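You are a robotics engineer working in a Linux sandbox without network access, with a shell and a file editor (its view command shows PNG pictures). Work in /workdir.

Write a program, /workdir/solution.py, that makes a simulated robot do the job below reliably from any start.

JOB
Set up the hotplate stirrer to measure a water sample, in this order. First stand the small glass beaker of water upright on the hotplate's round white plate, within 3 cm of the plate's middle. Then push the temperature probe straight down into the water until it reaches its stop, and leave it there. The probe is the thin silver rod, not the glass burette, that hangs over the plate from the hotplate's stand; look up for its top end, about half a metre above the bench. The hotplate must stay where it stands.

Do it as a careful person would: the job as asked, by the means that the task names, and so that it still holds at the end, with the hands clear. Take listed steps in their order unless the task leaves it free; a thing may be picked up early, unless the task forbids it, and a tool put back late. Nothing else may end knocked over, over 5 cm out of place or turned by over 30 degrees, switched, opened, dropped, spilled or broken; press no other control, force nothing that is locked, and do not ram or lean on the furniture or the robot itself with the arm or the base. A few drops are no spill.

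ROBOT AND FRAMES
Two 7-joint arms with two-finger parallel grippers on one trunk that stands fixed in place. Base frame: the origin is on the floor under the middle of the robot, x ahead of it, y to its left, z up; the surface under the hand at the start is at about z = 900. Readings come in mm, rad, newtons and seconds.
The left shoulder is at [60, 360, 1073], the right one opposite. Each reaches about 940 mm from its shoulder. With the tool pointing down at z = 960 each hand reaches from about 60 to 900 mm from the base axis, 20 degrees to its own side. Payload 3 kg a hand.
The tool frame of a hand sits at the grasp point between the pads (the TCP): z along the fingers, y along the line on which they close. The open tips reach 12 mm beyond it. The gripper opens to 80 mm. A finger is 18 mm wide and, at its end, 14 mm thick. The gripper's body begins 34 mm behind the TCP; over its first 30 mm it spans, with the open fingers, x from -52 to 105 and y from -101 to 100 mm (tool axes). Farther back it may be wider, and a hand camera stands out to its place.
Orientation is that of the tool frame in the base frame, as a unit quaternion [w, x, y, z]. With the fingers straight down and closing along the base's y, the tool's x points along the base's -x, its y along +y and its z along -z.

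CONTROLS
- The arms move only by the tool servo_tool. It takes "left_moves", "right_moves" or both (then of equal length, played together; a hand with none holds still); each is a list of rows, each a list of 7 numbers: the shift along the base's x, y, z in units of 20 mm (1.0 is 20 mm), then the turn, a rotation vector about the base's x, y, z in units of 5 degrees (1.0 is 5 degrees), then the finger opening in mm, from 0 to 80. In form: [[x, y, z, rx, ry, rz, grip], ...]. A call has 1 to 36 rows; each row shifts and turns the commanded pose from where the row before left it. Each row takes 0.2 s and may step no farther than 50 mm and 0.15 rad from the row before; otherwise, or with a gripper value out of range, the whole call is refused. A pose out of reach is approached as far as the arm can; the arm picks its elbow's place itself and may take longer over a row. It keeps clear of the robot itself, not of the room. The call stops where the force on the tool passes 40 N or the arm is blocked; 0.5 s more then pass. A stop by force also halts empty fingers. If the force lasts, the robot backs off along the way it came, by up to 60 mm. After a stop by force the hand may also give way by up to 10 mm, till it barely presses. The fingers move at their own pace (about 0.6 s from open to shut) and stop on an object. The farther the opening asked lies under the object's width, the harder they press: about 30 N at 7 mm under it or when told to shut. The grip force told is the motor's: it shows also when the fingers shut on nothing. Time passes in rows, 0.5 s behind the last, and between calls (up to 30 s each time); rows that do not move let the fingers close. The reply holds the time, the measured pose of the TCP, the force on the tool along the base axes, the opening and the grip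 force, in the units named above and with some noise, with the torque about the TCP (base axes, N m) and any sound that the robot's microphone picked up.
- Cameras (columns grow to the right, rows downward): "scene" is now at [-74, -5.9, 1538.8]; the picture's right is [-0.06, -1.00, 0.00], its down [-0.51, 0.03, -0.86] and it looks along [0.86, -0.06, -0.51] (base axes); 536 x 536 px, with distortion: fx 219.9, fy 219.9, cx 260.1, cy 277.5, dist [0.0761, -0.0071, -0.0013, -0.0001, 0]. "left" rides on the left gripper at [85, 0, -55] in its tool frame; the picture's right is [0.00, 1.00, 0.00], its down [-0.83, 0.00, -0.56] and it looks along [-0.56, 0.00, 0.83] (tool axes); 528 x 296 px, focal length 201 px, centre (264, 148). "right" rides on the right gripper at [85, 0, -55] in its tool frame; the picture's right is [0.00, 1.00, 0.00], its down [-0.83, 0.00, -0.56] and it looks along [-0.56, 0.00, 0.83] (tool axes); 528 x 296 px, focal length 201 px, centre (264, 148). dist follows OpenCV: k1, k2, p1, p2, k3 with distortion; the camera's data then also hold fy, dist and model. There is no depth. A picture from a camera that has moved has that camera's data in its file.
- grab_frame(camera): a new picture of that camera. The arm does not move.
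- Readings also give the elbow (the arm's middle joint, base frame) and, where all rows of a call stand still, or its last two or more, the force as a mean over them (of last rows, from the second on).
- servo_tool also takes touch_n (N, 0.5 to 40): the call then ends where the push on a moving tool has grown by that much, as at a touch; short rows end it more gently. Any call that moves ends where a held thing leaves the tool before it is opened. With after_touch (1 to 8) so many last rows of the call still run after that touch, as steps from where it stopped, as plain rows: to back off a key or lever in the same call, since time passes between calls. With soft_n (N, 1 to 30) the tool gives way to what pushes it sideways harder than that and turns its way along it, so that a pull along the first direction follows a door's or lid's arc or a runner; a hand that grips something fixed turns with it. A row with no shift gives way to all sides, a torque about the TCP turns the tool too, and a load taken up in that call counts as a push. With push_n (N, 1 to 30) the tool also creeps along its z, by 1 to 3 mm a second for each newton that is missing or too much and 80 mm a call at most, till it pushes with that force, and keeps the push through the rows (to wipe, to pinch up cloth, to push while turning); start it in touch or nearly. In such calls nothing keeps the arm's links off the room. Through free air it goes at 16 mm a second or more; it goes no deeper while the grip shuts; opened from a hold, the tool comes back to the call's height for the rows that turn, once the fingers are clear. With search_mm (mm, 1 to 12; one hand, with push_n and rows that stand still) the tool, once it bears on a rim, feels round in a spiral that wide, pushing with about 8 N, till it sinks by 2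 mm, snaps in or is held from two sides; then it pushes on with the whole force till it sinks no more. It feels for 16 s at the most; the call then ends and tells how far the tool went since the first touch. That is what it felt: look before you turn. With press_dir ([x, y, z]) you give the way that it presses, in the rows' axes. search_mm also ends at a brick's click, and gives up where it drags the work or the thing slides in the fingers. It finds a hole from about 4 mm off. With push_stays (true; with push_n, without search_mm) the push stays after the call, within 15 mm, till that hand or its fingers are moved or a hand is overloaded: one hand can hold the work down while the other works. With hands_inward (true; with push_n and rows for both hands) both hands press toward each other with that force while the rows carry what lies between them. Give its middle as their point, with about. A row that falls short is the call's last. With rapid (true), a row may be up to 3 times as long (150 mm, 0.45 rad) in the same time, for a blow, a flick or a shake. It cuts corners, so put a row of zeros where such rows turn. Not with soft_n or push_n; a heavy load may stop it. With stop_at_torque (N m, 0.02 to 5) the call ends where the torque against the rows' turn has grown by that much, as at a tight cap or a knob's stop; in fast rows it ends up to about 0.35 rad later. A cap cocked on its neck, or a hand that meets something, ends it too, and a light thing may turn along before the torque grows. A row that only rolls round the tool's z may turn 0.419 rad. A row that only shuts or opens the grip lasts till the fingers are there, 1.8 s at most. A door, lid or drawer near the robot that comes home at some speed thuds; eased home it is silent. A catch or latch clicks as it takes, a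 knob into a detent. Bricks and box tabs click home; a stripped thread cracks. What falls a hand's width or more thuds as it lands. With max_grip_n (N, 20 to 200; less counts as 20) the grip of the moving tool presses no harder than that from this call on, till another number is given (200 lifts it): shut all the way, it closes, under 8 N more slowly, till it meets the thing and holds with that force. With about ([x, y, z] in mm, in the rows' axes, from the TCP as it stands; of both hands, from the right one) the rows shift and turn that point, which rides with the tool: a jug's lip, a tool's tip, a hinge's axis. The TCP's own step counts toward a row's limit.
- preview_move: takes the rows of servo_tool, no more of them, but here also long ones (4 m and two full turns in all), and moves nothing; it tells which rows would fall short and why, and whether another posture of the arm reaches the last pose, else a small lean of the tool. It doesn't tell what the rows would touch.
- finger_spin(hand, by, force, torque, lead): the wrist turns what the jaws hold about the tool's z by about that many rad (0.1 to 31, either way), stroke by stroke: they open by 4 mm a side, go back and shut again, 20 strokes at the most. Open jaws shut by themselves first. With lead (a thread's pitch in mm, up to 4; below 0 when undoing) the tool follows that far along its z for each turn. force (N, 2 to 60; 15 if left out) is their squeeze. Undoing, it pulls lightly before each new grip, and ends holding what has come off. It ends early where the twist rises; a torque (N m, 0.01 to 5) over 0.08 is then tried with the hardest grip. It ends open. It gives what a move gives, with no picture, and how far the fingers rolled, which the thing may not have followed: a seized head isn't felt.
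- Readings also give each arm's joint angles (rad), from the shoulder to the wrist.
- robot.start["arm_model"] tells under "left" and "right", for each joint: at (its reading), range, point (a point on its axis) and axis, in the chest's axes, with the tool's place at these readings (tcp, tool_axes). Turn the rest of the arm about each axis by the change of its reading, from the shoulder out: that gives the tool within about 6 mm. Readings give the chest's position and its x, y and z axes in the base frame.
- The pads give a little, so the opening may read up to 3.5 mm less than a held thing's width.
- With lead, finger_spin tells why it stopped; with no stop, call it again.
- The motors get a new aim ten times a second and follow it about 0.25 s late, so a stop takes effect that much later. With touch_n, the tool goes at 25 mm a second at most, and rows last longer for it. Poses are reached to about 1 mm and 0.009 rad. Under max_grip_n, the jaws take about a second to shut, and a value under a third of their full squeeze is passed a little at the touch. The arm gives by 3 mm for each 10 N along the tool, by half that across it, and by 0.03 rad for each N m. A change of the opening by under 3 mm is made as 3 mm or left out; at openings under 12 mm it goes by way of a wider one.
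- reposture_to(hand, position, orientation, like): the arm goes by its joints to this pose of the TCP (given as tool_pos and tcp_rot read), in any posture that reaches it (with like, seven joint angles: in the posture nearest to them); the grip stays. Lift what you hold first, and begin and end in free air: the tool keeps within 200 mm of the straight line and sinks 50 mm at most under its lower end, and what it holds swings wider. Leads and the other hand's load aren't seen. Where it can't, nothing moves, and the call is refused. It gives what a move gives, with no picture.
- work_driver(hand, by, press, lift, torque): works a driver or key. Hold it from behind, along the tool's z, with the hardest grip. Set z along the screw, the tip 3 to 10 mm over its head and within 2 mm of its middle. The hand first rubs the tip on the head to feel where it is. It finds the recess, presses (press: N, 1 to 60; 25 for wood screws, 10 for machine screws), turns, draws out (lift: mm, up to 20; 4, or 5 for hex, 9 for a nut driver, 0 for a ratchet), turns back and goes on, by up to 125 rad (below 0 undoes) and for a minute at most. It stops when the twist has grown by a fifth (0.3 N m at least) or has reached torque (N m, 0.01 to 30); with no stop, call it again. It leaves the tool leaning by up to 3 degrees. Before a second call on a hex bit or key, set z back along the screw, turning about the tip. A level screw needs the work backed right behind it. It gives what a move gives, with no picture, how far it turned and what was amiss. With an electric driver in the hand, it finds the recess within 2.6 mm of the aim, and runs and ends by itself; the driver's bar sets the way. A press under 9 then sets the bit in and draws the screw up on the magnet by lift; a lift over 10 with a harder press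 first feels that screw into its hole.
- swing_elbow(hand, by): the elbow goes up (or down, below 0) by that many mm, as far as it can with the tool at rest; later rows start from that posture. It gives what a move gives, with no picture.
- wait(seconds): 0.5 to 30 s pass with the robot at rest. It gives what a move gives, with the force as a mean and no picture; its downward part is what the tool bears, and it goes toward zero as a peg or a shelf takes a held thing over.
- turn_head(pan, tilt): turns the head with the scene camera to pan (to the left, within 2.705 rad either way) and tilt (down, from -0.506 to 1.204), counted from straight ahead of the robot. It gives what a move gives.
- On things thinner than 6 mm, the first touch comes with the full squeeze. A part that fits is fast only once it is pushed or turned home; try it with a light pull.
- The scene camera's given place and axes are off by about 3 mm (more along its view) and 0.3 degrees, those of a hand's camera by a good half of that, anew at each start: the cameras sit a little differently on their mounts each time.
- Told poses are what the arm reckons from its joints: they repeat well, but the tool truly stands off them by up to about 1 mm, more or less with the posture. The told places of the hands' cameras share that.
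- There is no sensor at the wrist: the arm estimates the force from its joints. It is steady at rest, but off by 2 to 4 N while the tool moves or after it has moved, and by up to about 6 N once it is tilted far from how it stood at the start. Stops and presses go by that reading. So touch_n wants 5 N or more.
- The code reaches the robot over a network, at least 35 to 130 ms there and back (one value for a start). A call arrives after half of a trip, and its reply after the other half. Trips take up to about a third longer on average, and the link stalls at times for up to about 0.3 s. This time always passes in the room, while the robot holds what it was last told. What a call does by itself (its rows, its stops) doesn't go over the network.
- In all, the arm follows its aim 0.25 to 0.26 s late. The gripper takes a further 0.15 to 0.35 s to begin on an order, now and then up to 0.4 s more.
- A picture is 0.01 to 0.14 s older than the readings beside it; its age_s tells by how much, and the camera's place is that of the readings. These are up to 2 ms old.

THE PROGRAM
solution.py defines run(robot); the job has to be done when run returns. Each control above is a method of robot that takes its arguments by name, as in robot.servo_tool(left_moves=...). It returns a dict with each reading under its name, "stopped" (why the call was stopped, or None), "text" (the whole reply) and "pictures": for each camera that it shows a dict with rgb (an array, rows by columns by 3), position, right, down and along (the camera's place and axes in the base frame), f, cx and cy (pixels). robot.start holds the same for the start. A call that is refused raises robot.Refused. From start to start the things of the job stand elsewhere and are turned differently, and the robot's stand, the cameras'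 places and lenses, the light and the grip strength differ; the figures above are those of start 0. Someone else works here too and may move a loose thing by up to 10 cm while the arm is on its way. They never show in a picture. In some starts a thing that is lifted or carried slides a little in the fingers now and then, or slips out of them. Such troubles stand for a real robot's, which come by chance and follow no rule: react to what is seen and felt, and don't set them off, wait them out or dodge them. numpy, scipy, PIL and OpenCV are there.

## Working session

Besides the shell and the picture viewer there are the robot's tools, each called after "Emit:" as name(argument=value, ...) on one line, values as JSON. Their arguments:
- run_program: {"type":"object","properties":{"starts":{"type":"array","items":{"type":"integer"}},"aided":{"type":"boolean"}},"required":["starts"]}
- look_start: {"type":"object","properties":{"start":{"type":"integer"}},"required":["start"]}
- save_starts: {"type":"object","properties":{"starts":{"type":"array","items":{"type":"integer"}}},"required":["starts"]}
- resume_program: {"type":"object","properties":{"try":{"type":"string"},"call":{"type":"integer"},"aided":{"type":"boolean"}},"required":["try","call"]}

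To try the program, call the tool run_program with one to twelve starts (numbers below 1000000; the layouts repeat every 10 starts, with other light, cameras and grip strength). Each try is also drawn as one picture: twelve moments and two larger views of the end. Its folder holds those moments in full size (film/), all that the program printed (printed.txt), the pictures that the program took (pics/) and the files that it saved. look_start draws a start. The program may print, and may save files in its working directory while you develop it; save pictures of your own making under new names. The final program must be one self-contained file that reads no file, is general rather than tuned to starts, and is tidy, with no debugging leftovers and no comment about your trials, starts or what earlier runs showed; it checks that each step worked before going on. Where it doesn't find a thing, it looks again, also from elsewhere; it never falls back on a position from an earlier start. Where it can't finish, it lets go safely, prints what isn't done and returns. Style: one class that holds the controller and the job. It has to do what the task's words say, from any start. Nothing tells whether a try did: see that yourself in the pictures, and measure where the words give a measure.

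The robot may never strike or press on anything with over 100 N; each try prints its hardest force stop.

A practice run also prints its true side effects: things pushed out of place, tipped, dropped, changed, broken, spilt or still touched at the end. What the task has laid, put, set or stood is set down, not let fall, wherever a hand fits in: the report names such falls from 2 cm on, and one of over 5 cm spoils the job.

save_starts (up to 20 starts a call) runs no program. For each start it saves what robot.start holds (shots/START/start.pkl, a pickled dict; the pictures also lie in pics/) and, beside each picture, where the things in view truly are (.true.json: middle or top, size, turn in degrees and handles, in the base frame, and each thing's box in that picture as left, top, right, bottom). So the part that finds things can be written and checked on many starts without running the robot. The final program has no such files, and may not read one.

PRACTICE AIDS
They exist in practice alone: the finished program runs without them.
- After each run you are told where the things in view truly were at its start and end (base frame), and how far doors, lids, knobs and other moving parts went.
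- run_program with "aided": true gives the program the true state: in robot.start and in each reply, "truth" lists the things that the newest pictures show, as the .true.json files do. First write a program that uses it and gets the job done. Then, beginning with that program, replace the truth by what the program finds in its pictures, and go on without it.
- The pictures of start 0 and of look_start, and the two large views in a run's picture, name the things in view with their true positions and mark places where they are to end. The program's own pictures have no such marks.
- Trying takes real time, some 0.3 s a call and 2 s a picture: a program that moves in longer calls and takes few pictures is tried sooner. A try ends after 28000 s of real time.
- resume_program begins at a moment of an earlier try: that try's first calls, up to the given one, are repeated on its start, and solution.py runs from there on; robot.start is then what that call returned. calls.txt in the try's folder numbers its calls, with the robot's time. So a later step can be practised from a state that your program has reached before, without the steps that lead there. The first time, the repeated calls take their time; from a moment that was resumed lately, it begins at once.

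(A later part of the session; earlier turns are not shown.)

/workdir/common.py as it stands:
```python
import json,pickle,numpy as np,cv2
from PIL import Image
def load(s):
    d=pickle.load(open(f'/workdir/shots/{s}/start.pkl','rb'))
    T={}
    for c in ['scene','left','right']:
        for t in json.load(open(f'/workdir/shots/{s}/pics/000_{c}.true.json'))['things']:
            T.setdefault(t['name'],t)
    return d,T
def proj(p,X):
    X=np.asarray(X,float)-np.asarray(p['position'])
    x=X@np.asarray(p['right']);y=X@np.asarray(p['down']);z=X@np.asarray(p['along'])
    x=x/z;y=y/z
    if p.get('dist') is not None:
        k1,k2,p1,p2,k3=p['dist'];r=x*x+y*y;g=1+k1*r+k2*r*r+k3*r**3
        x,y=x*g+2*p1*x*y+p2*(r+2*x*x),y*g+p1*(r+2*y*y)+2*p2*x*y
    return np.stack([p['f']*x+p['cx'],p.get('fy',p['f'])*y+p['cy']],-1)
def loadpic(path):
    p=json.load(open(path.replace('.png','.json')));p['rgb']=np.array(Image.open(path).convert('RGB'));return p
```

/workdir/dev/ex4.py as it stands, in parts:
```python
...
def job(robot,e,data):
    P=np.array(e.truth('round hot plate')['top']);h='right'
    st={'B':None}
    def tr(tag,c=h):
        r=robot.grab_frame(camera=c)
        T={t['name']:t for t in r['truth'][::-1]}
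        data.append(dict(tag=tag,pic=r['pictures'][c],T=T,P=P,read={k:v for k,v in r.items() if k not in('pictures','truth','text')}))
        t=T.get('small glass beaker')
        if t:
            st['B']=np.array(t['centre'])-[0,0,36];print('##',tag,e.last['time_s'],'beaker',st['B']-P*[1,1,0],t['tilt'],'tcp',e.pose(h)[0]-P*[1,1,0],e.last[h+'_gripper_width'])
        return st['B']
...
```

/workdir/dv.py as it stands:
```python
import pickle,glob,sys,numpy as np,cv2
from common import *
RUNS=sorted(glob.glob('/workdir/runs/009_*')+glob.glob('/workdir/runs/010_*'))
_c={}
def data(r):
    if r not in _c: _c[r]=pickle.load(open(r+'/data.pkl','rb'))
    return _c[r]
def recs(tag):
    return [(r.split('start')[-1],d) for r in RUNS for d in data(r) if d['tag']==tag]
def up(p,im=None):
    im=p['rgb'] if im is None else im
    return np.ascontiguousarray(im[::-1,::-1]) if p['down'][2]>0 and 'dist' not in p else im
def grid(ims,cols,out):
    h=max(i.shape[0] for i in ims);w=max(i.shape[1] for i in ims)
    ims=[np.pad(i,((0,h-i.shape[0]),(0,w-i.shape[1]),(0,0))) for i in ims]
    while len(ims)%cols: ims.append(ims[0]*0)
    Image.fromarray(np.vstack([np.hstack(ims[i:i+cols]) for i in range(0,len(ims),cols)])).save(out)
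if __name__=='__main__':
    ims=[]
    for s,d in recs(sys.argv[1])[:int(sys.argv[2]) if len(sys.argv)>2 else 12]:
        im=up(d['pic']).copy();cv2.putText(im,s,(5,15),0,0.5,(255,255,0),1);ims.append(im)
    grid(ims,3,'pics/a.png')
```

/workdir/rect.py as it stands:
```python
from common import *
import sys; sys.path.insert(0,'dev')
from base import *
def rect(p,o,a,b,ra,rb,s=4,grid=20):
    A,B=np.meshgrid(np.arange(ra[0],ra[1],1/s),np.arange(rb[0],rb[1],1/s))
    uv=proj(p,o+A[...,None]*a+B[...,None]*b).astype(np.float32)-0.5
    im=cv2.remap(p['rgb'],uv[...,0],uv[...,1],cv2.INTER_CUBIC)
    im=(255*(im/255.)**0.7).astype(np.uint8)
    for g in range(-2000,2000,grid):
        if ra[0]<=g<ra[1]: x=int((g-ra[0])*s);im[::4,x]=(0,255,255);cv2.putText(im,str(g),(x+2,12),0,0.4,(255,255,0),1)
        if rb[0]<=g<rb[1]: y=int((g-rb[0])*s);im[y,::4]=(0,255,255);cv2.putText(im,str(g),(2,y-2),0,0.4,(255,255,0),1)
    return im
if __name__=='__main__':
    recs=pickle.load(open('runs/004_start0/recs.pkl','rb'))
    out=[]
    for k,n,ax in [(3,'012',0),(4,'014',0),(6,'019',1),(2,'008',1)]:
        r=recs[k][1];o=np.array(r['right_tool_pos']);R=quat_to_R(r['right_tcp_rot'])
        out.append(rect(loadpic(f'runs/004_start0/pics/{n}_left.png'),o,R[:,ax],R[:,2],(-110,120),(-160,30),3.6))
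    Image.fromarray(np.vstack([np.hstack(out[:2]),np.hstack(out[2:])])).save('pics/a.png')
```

View /workdir/pics/b.png

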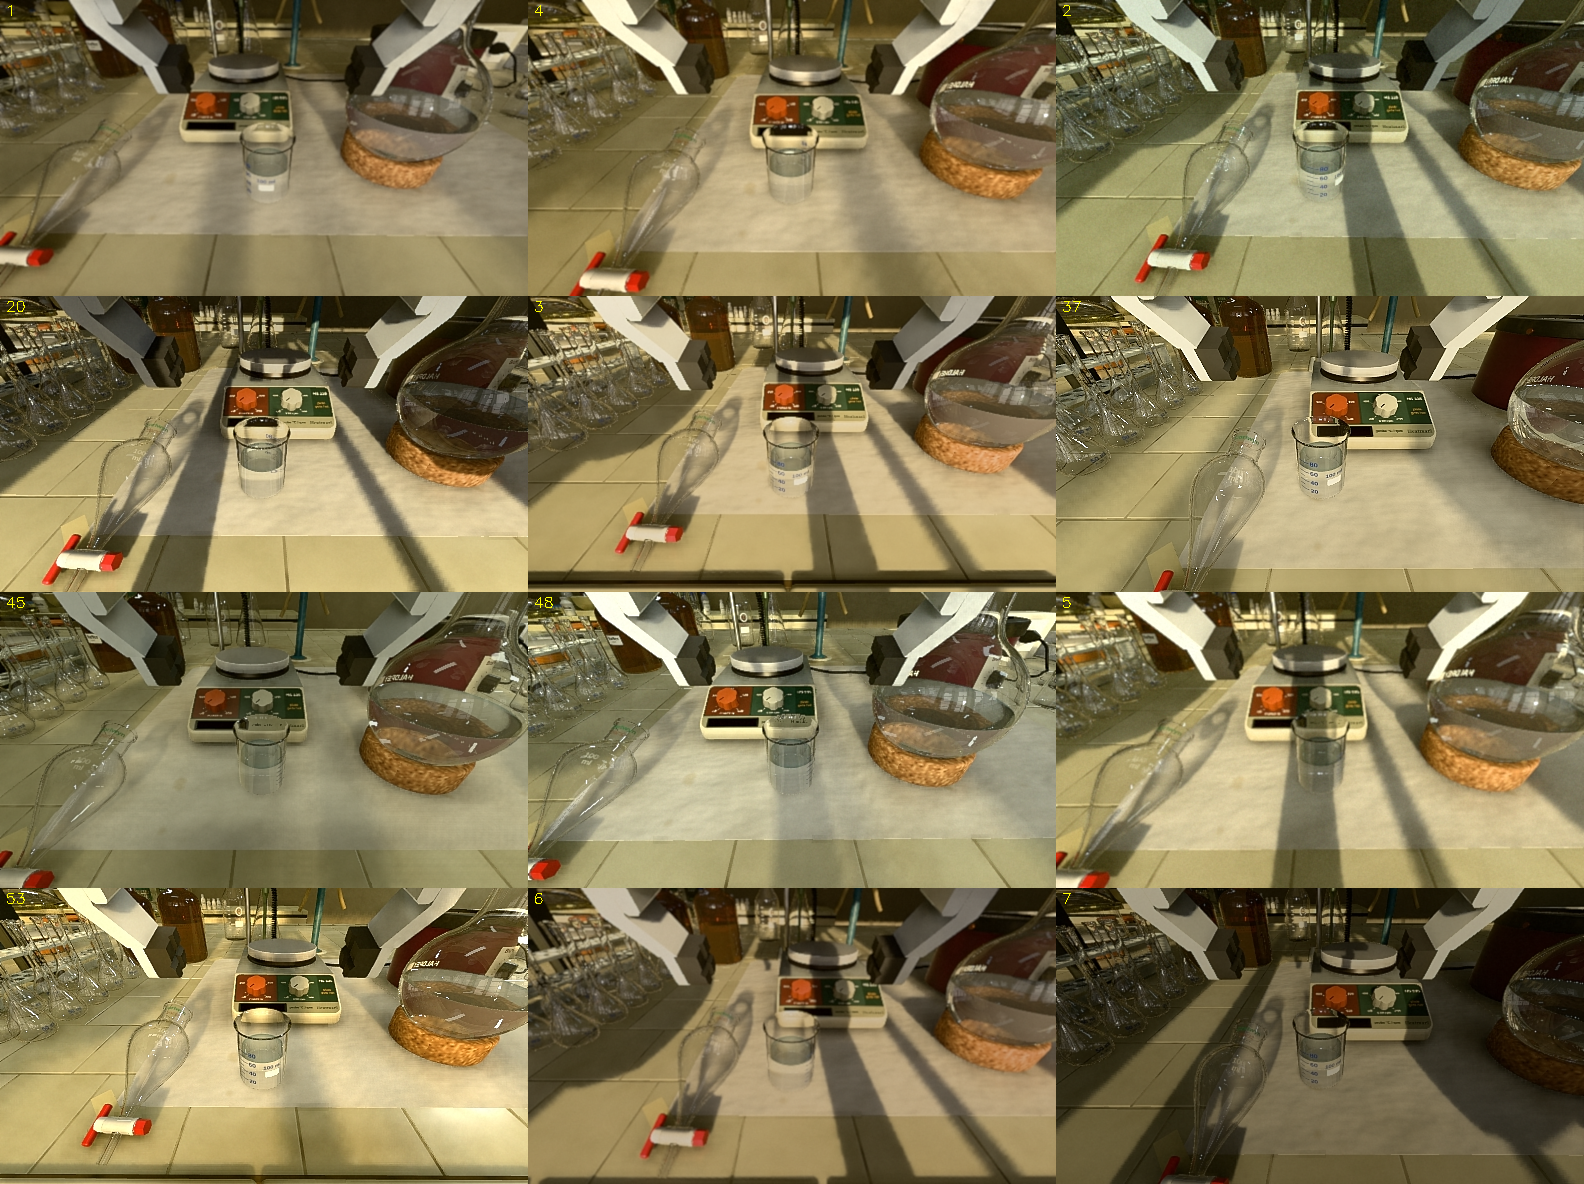

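View /workdir/pics/a.png

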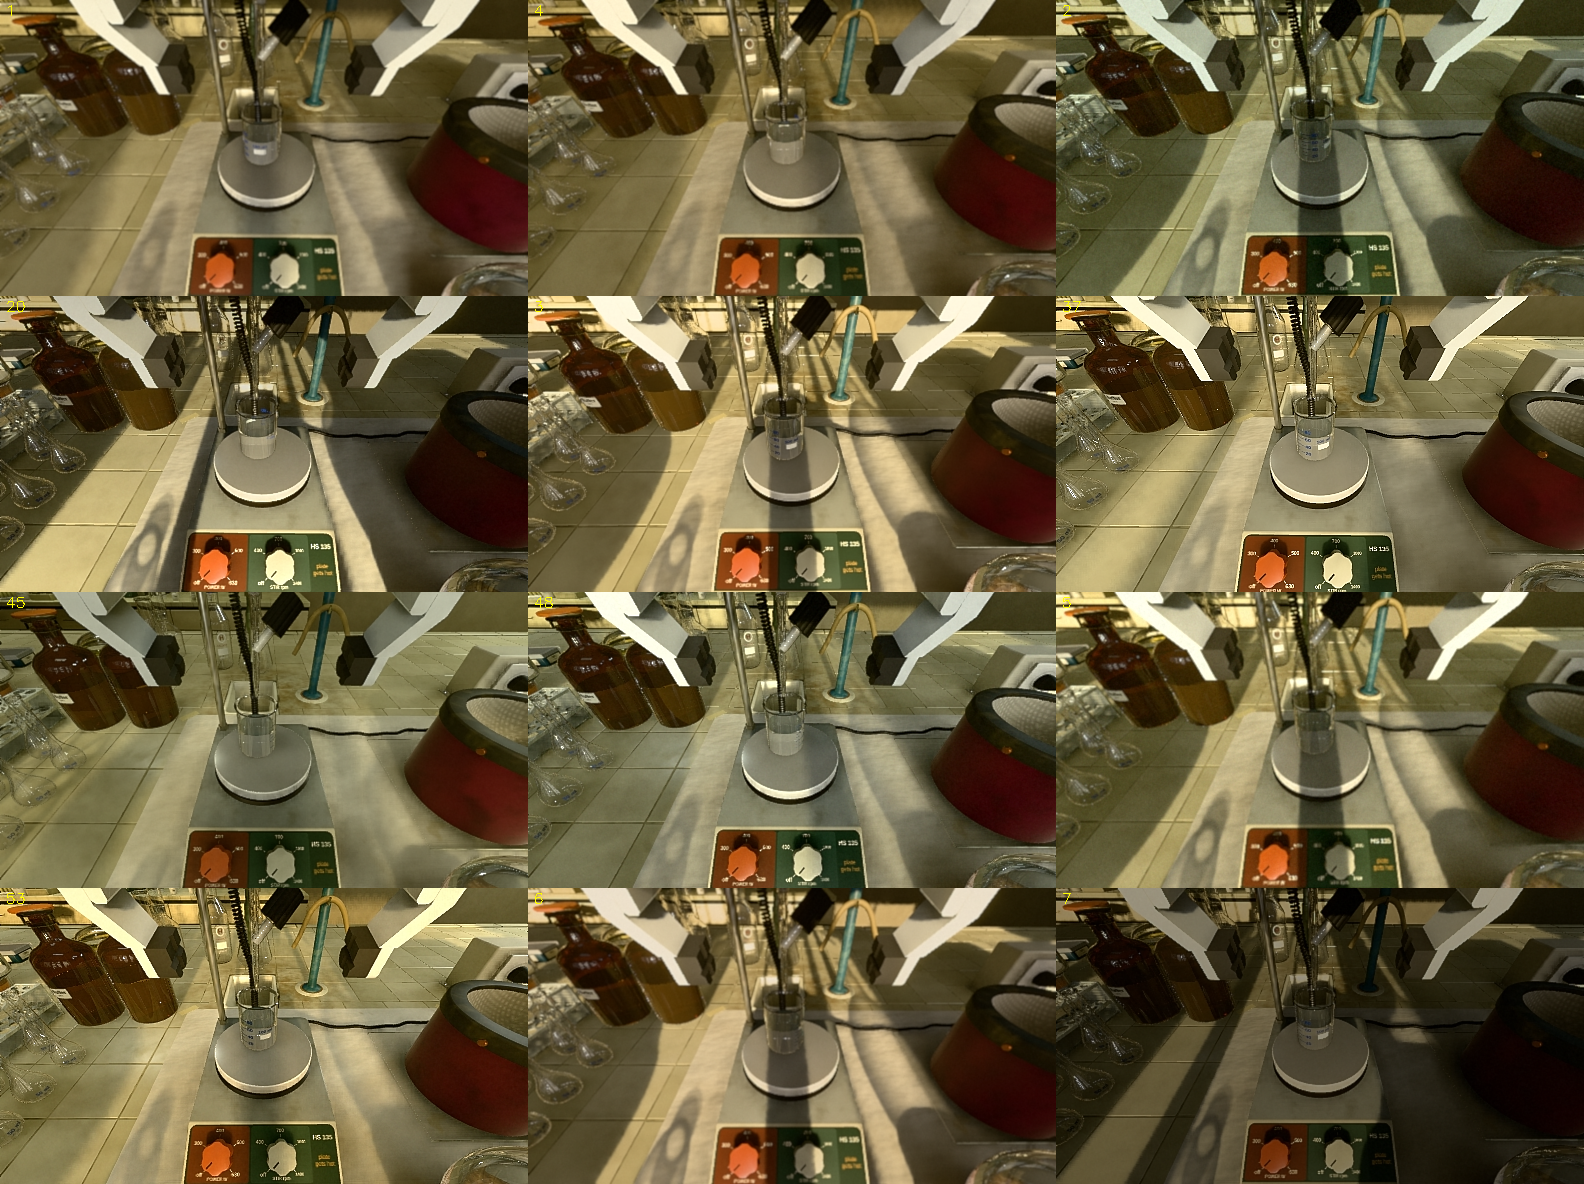

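```bash
cd /workdir && cat > t1.py <<'EOF'
from dv import *
ims=[]
for k in [0,2,4,9]:
    for tag in ['probe1','probe3','probe4']:
        s,d=recs(tag)[k];im=up(d['pic']).copy();cv2.putText(im,s+tag,(5,15),0,0.5,(255,255,0),1);ims.append(im)
grid(ims,3,'pics/a.png')
ims=[]
for k in [0,2,11,12]:
    for tag in ['at','lift','down']:
        s,d=recs(tag)[k];im=up(d['pic']).copy();cv2.putText(im,s+tag,(5,15),0,0.5,(255,255,0),1);ims.append(im)
grid(ims,3,'pics/b.png')
EOF
python3 t1.py
```

```text
(no output)
```

View /workdir/pics/a.png

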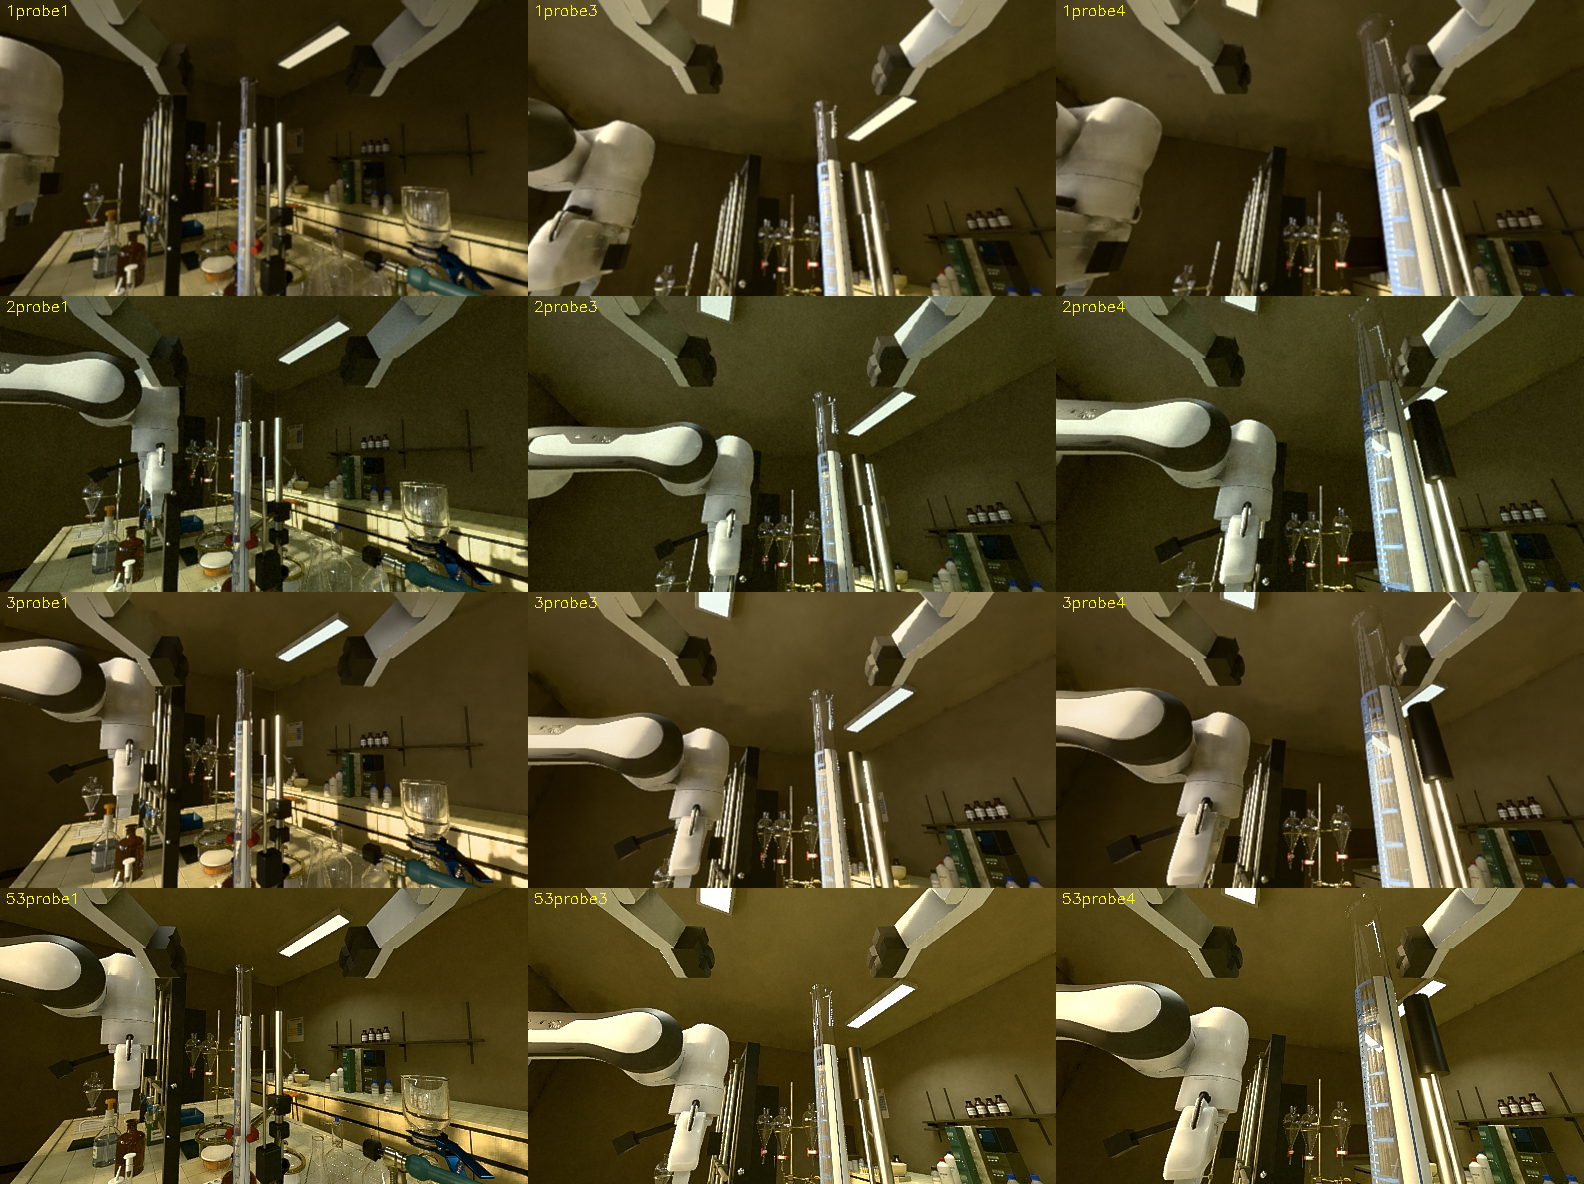

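View /workdir/pics/b.png

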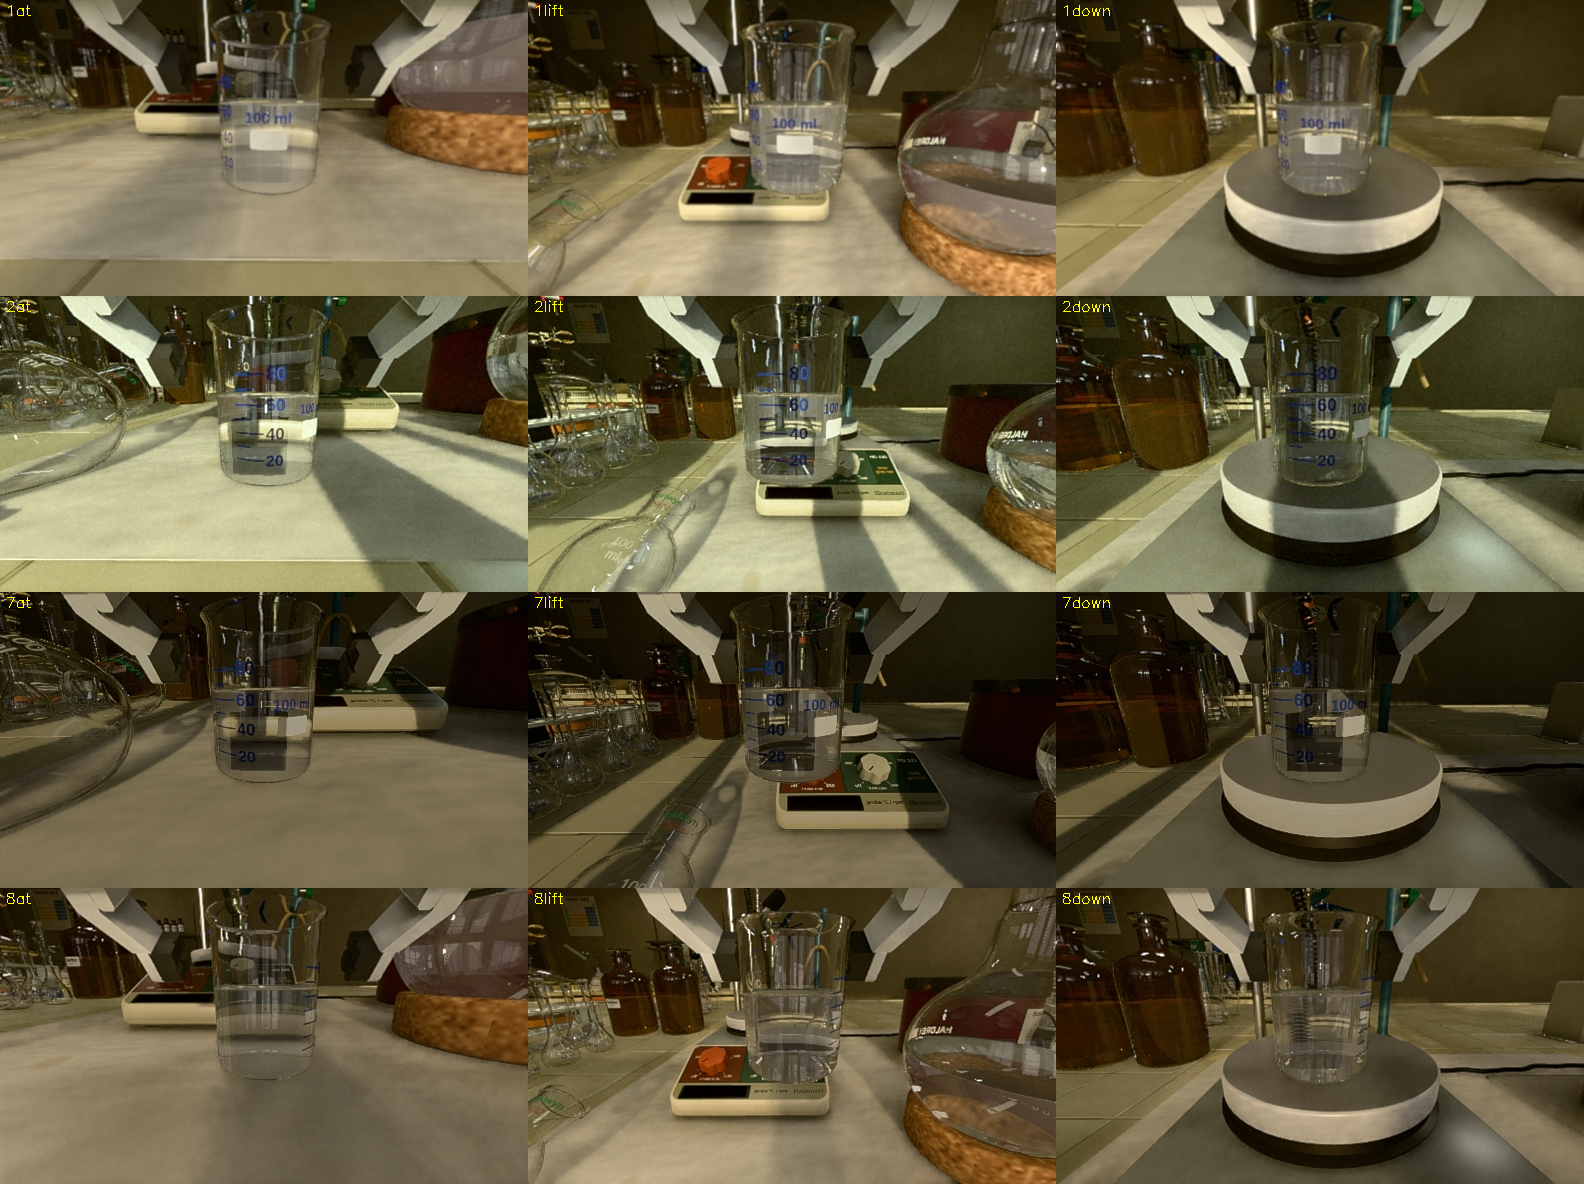

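```bash
cd /workdir && cat > t2.py <<'EOF'
from dv import *
def foot(d):
    t=d['T']['small glass beaker'];return np.array(t['centre'],float)-[0,0,36]
def rectz(p,c,z,r=45,s=1.4):
    g=np.arange(-r,r,1/s);A,B=np.meshgrid(-g,-g,indexing='ij')
    uv=proj(p,np.stack([c[0]+A,c[1]+B,z+0*A],-1)).astype(np.float32)-0.5
    im=cv2.remap(p['rgb'],uv[...,0],uv[...,1],cv2.INTER_CUBIC).astype(float)
    return np.clip(im*140/np.median(im.mean(2)),0,255).astype(np.uint8)
if __name__=='__main__':
  ims=[]
  for tag in ['survey','survey2','pre','plate1','plate2']:
    for h in [71,37]:
        L=[rectz(d['pic'],foot(d),foot(d)[2]+h) for s,d in recs(tag)]
        ims+=L[:11]+[np.mean(L,0).astype(np.uint8)]
  grid(ims,12,'pics/a.png')
EOF
python3 t2.py
```

```text
(no output)
```

View /workdir/pics/a.png

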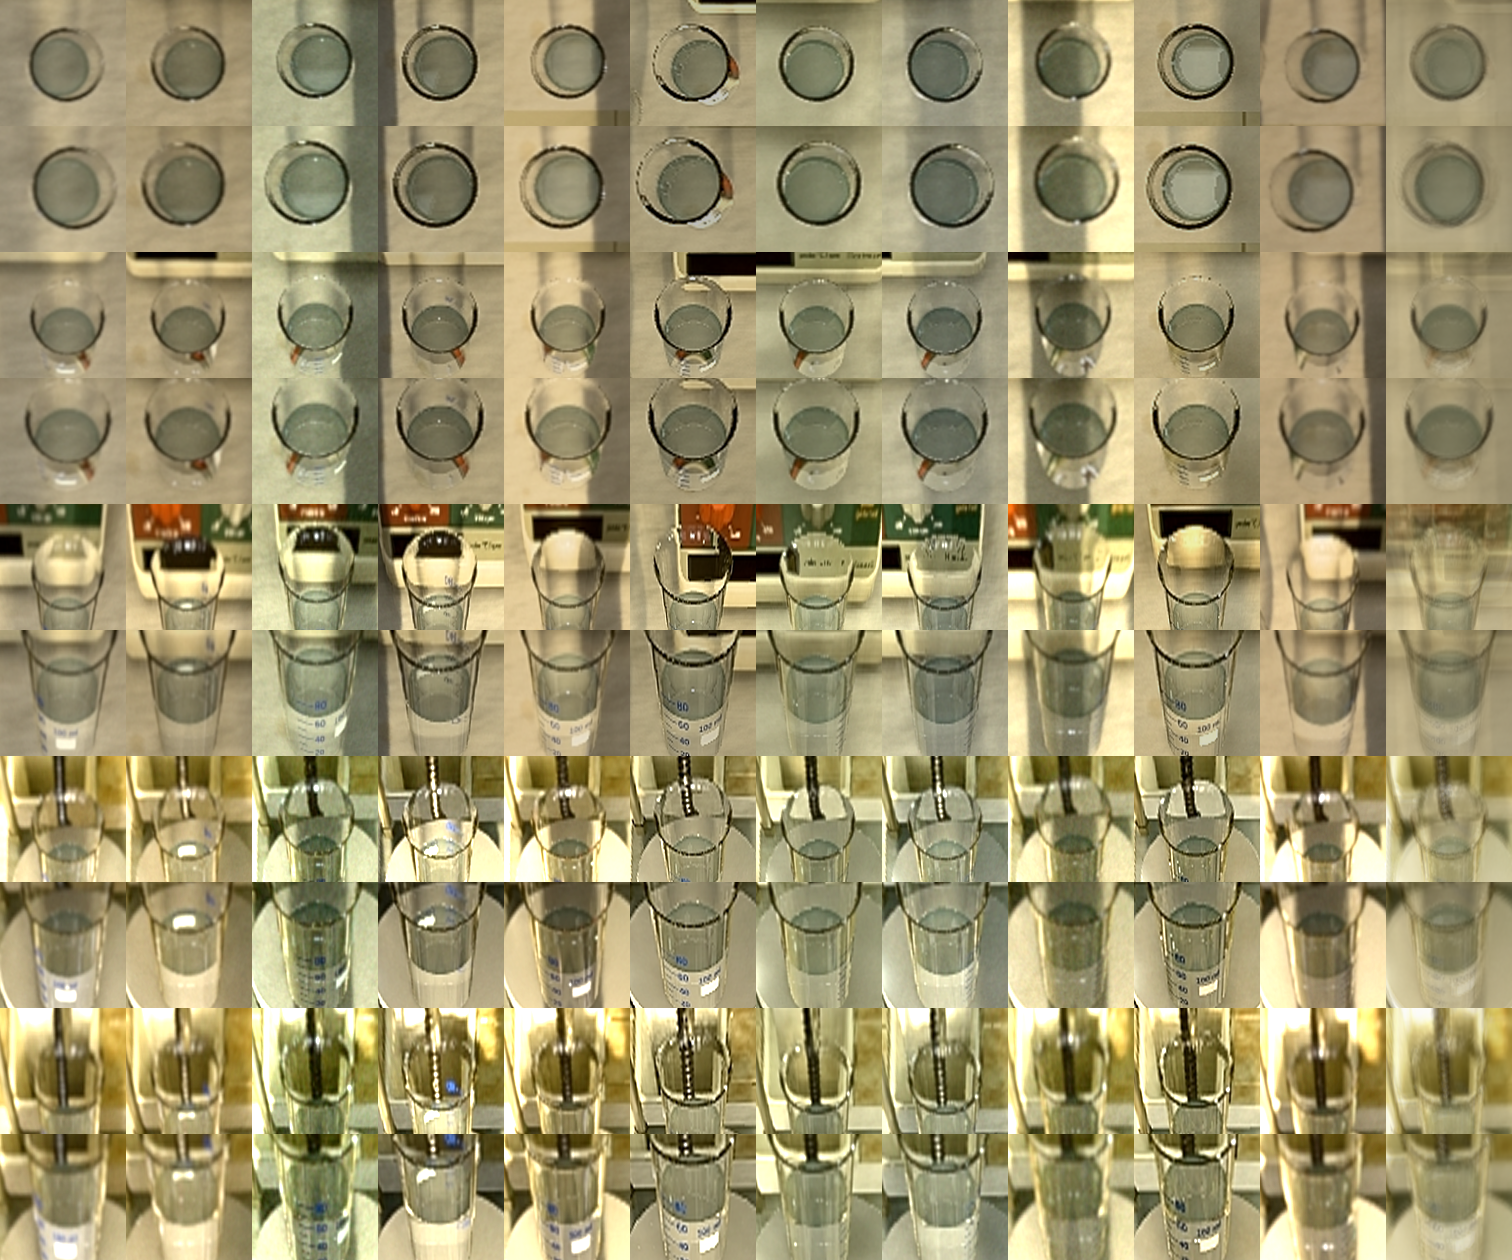

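```bash
cd /workdir && cat > t3.py <<'EOF'
from dv import *
from rect import rect
# average rectification on candidate planes
out=[]
def plane(z0,slope):
    a=np.array([0,-1.,0]);b=np.array([-1,0,-slope])
    return a,b
ims=[]
for tag in ['survey','survey2','pre']:
    L=[]
    for s,d in recs(tag):
        P=d['P']*[1,1,0]+[0,0.5,0]
        a,b=plane(0,0.42)
        o=P+[-130,0,940]-130*b
        im=rect(d['pic'],o,a,b,(-90,90),(70,200),4,grid=1000).astype(float)
        L.append(im*120/im.mean())
    im=np.clip(np.mean(L,0),0,255).astype(np.uint8)
    for g in range(-80,90,20): im[::5,(g+90)*4]=(0,255,255);cv2.putText(im,str(-g),((g+90)*4+2,12),0,0.4,(255,255,0),1)
    for g in range(80,200,10): im[(g-70)*4,::5]=(0,255,255);cv2.putText(im,str(-g),(2,(g-70)*4),0,0.4,(255,255,0),1)
    ims.append(im)
L=[]
for s in range(60):
    st,T=load(s);P=np.array(T['round hot plate']['top'])*[1,1,0]+[0,0.5,0]
    a,b=plane(0,0.42);o=P+[-130,0,940]-130*b
    im=rect(st['pictures']['scene'],o,a,b,(-90,90),(70,200),4,grid=1000).astype(float);L.append(im*120/im.mean())
ims.append(np.clip(np.mean(L,0),0,255).astype(np.uint8))
grid(ims,2,'pics/a.png')
EOF
python3 t3.py
```

```text
(no output)
```

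View /workdir/pics/a.png

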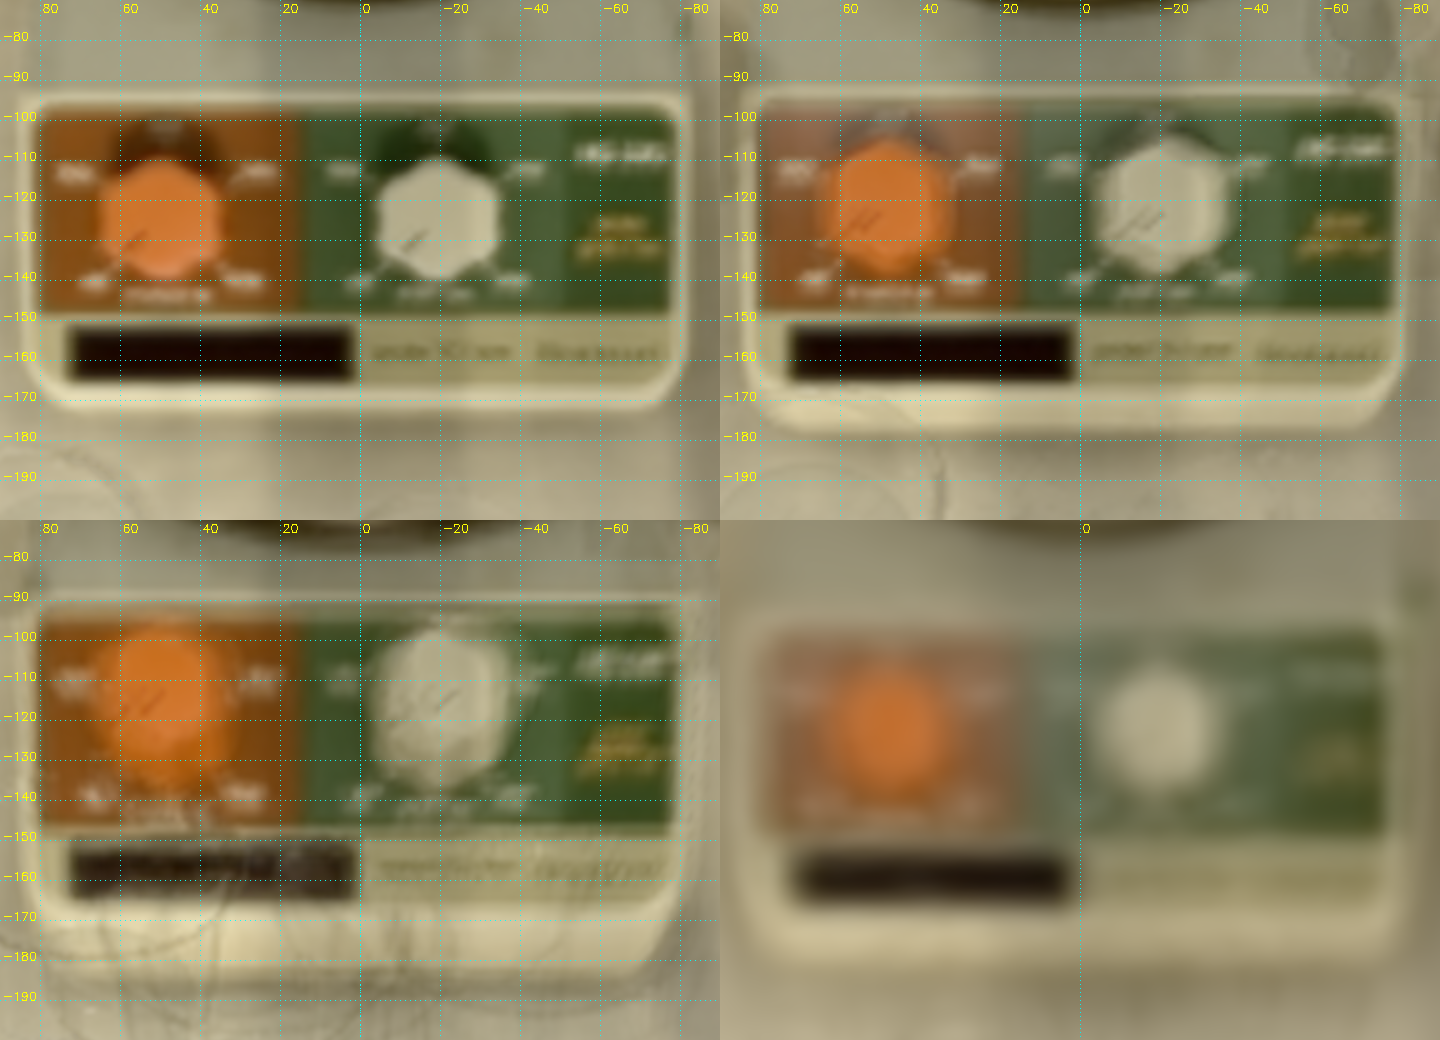

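```bash
cd /workdir && cat > per.py <<'EOF'
import numpy as np, cv2
BENCH=900.;PLATE_Z=983.
def prep(pic):
    rgb=cv2.GaussianBlur(pic['rgb'].astype(np.float32),(0,0),0.6)+8
    r,g,b=np.log(rgb).transpose(2,0,1)
    return dict(pic,light=np.log(rgb.mean(2)),red=r-g,blue=b-r)
def project(pic,points):
    axes=np.float32([pic['right'],pic['down'],pic['along']])
    c=(np.float32(points)-np.float32(pic['position']))@axes.T
    depth=np.maximum(c[...,2],1)
    x,y=np.clip(c[...,0]/depth,-2,2),np.clip(c[...,1]/depth,-2,2)
    if pic.get('dist') is not None:
        k1,k2,p1,p2,k3=pic['dist'];r=np.minimum(x*x+y*y,4);g=1+r*(k1+r*(k2+r*k3))
        x,y=x*g+2*p1*x*y+p2*(r+2*x*x),y*g+p1*(r+2*y*y)+2*p2*x*y
    return np.float32(np.stack([pic['f']*x+pic['cx'],pic.get('fy',pic['f'])*y+pic['cy']],-1)-0.5)
def sample(layer,px):
    return cv2.remap(layer,px,None,cv2.INTER_LINEAR,borderMode=cv2.BORDER_REPLICATE)
def placed(poses,pts):
    poses=np.float32(poses);pts=np.float32(pts)
    a=np.radians(poses[:,2:3]) if poses.shape[1]>2 else np.float32(0)
    c,s=np.cos(a),np.sin(a)
    x=poses[:,:1]+c*pts[:,0]-s*pts[:,1];y=poses[:,1:2]+s*pts[:,0]+c*pts[:,1]
    return np.stack([x,y,np.broadcast_to(pts[:,2],x.shape)],-1)
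def search(score,centre,reach,step,rounds=3):
    best,reach,step=(np.array(v,float) for v in (centre,reach,step))
    for _ in range(rounds):
        axes=[c+np.arange(-round(r/s),round(r/s)+1)*s for c,r,s in zip(best,reach,step)]
        poses=np.stack(np.meshgrid(*axes,indexing='ij'),-1).reshape(-1,len(best))
        vals=np.concatenate([score(poses[i:i+4000]) for i in range(0,len(poses),4000)])
        best=poses[vals.argmax()];reach,step=np.minimum(reach,step*1.34),step/3
    return best,float(vals.max())
def panel_z(x): return np.minimum(BENCH+28+0.525*(x+158),BENCH+60)
def panel_model():
    P=[];V=[]
    for y in range(-70,71,10):
        for x in (-88,-104,-116,-130,-143,-158,-170):
            z=panel_z(x);v=(0,0)
            if -148<x<-99:
                v=(-0.6,0.45) if y>14 else (-0.8,-0.3)
                d=[np.hypot(x+125,y-k) for k in (48,-18)]
                if min(d)<14: v=(-0.2,0.6) if d[0]<14 else (0,0);z+=8
                elif min(d)<20: continue
            if x==-158 and y>2: v=(-1.5,0.1)
            P.append((x,y,z));V.append(v)
    V=np.float32(V);V-=V.mean(0);V/=np.linalg.norm(V,axis=0)
    return np.float32(P),V
PP,PV=panel_model()
def panel_score(pic,poses):
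    px=project(pic,placed(poses,PP));t=0
    for k,(name,floor) in enumerate((('light',0.1),('red',0.06))):
        v=sample(pic[name],px);v-=v.mean(1,keepdims=True)
        t=t+v@PV[:,k]/np.sqrt((v*v).sum(1)+floor**2*len(PP))/2
    return t
EOF
cat > t4.py <<'EOF'
from dv import *
import per,time
print(len(per.PP))
E=[]
for s in range(60):
    st,T=load(s);P=np.array(T['round hot plate']['top'])
    pic=per.prep(st['pictures']['scene']);t=time.time()
    b,v=per.search(lambda q:per.panel_score(pic,q),(720,0,0),(330,560,45),(9,9,15))
    t=time.time()-t
    def other(q):
        return np.where(np.hypot(*(q[:,:2]-P[:2]).T)>110,per.panel_score(pic,q),-1)
    b2,v2=per.search(other,(720,0,0),(330,560,45),(9,9,15))
    E.append([*(b[:2]-P[:2]),b[2],v,v2]);
    if s%6==0 or v<0.7: print(s,np.round(E[-1],2),round(t,2),b2)
E=np.array(E);print(E.mean(0).round(2),E.std(0).round(2),E.min(0).round(2),E.max(0).round(2))
EOF
python3 t4.py
```

```text
97
0 [-14.    -8.     0.     0.9    0.48] 0.28 [879.  70. -20.]
6 [-11.     0.     0.     0.8    0.53] 0.24 [ 791.         -218.           51.66666667]
12 [-9.   -4.    0.    0.79  0.51] 0.24 [ 620. -424.  -40.]
16 [-19.    -4.     0.     0.65   0.55] 0.25 [ 780.         -227.           51.66666667]
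18 [-8.    1.    0.    0.85  0.54] 0.23 [ 736.         -174.           48.33333333]
24 [-5.   -7.    0.    0.85  0.55] 0.25 [ 737.         -178.           51.66666667]
30 [-7.   -5.    0.    0.94  0.51] 0.23 [ 535.         -161.          -48.33333333]
33 [-6.    1.    1.67  0.7   0.55] 0.27 [ 735.         -229.           51.66666667]
34 [-6.    2.    1.67  0.68  0.55] 0.26 [ 755. -191.   40.]
36 [-11.     1.     0.     0.75   0.56] 0.27 [ 785.         -222.           51.66666667]
42 [-6.    1.    0.    0.81  0.5 ] 0.24 [ 613.         -424.          -43.33333333]
48 [-14.     2.     0.     0.87   0.53] 0.26 [ 726. -164.   50.]
54 [-1.    3.    0.    0.73  0.53] 0.26 [ 749. -168.   50.]
[-5.73 -1.35  0.11  0.84  0.53] [4.84 4.2  0.91 0.06 0.03] [-19.   -10.    -1.67   0.65   0.46] [5.   7.   1.67 0.94 0.59]
```

```bash
cd /workdir && cat > t5.py <<'EOF'
from dv import *
from rect import rect
import per
ims=[];sc=[]
for s in range(60):
    st,T=load(s);P=np.array(T['round hot plate']['top'])*[1,1,0]
    pic=per.prep(st['pictures']['scene'])
    b,v=per.search(lambda q:per.panel_score(pic,q),(P[0],P[1],0),(30,30,15),(9,9,15))
    a,bb=np.array([0,-1.,0]),np.array([-1,0,-0.525]);o=P+[-158,0,928]-158*bb
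    im=rect(st['pictures']['scene'],o,a,bb,(-100,100),(60,200),1.3,grid=1000)
    cv2.putText(im,'%d %.2f'%(s,v),(30,14),0,0.5,(255,255,0),1);ims.append(im);sc.append(v)
grid([ims[i] for i in np.argsort(sc)[:24]],6,'pics/a.png')
EOF
python3 t5.py
```

```text
(no output)
```

View /workdir/pics/a.png

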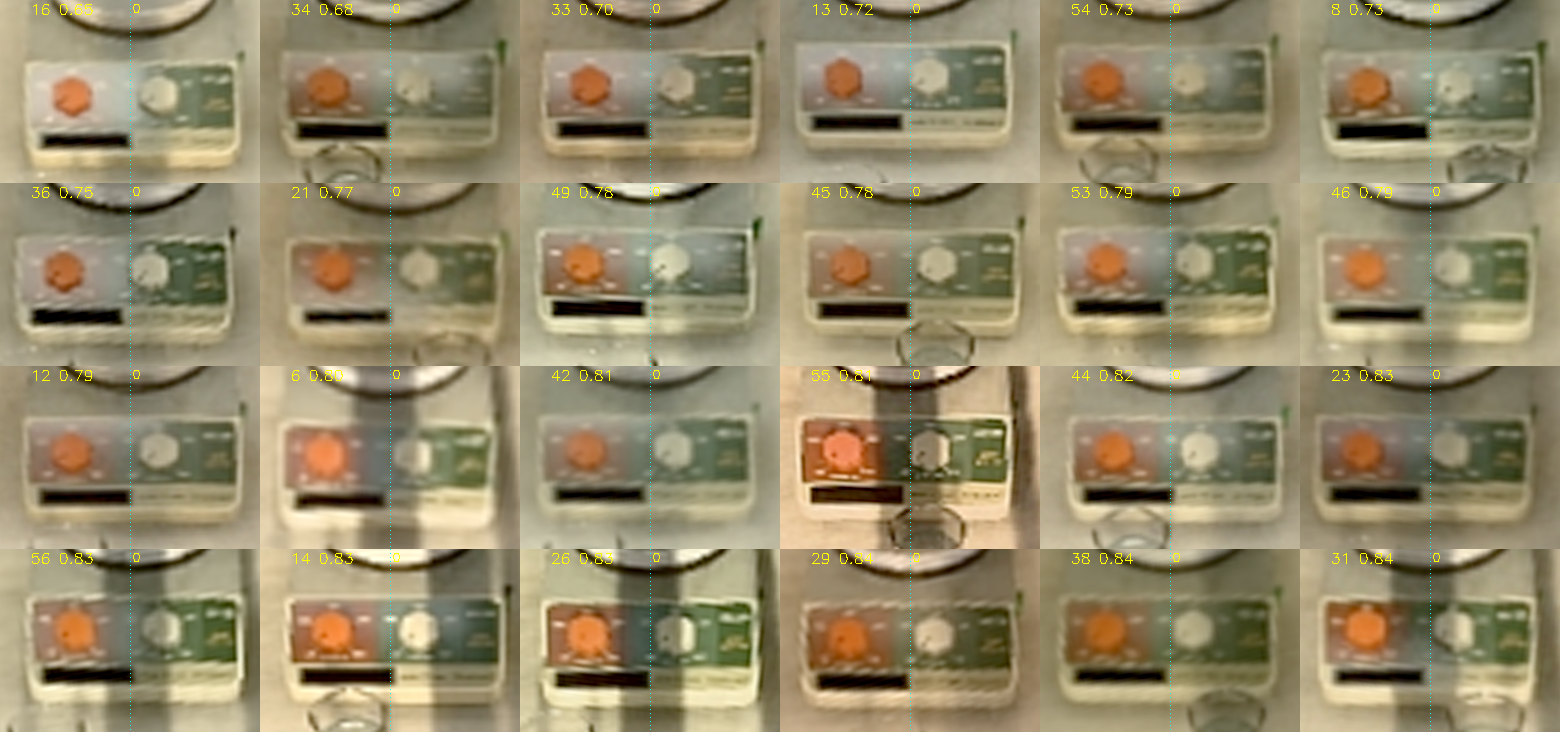

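```bash
cd /workdir && python3 - <<'EOF'
import re
s=open('per.py').read()
a=s.index('def panel_model');b=s.index('PP,PV=')
s=s[:a]+'''def panel_model():
    P=[];V=[]
    for y in range(-70,71,10):
        for x in (-88,-104,-114,-124,-134,-144,-158,-170):
            z=panel_z(x);v=(0,0)
            if -148<x<-99:
                v=(-0.3,0.25) if y>14 else (-0.45,-0.15)
                d=[np.hypot(x+130,y-k) for k in (48,-18)]
                if min(d)<13: v=(-0.1,0.7) if d[0]<13 else (0,0);z+=12
                elif min(d)<20: continue
            if x==-158 and y>2: v=(-1.6,0.1)
            P.append((x,y,z));V.append(v)
    for a in np.radians(np.arange(130,231,20)):
        for r,z,l in ((59,PLATE_Z-6,0.2),(56,PLATE_Z-19,-0.9),(48,PLATE_Z,0)):
            P.append((r*np.cos(a),r*np.sin(a),z));V.append((l,0))
    V=np.float32(V);V-=V.mean(0);V/=np.linalg.norm(V,axis=0)
    return np.float32(P),V
'''+s[b:]
open('per.py','w').write(s)
EOF
python3 t4.py
```

```text
122
0 [-14.   -17.    -3.33   0.85   0.5 ] 0.37 [ 531. -167.  -45.]
6 [-12.    -9.    -3.33   0.78   0.54] 0.37 [686.         148.          56.66666667]
12 [-9.   -9.   -1.67  0.84  0.5 ] 0.38 [537. -62. -45.]
18 [-9.   -8.   -3.33  0.83  0.53] 0.39 [583.         -11.         -46.66666667]
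24 [ -5.   -11.    -1.67   0.84   0.52] 0.4 [595.         -16.         -43.33333333]
30 [-1.   11.    6.67  0.83  0.52] 0.36 [ 534.         -163.          -48.33333333]
36 [-11.    -8.    -3.33   0.81   0.48] 0.34 [ 785.         -221.           51.66666667]
42 [-5.   -4.   -1.67  0.85  0.54] 0.34 [598.         138.          51.66666667]
48 [-14.    -7.    -3.33   0.83   0.53] 0.33 [650. 181.  45.]
54 [-2.   -1.   -1.67  0.81  0.53] 0.31 [643. 189.  50.]
[-6.12 -8.07 -2.36  0.81  0.51] [4.87 5.08 1.62 0.03 0.03] [-19.   -18.    -5.     0.74   0.46] [ 5.   11.    6.67  0.86  0.57]
```

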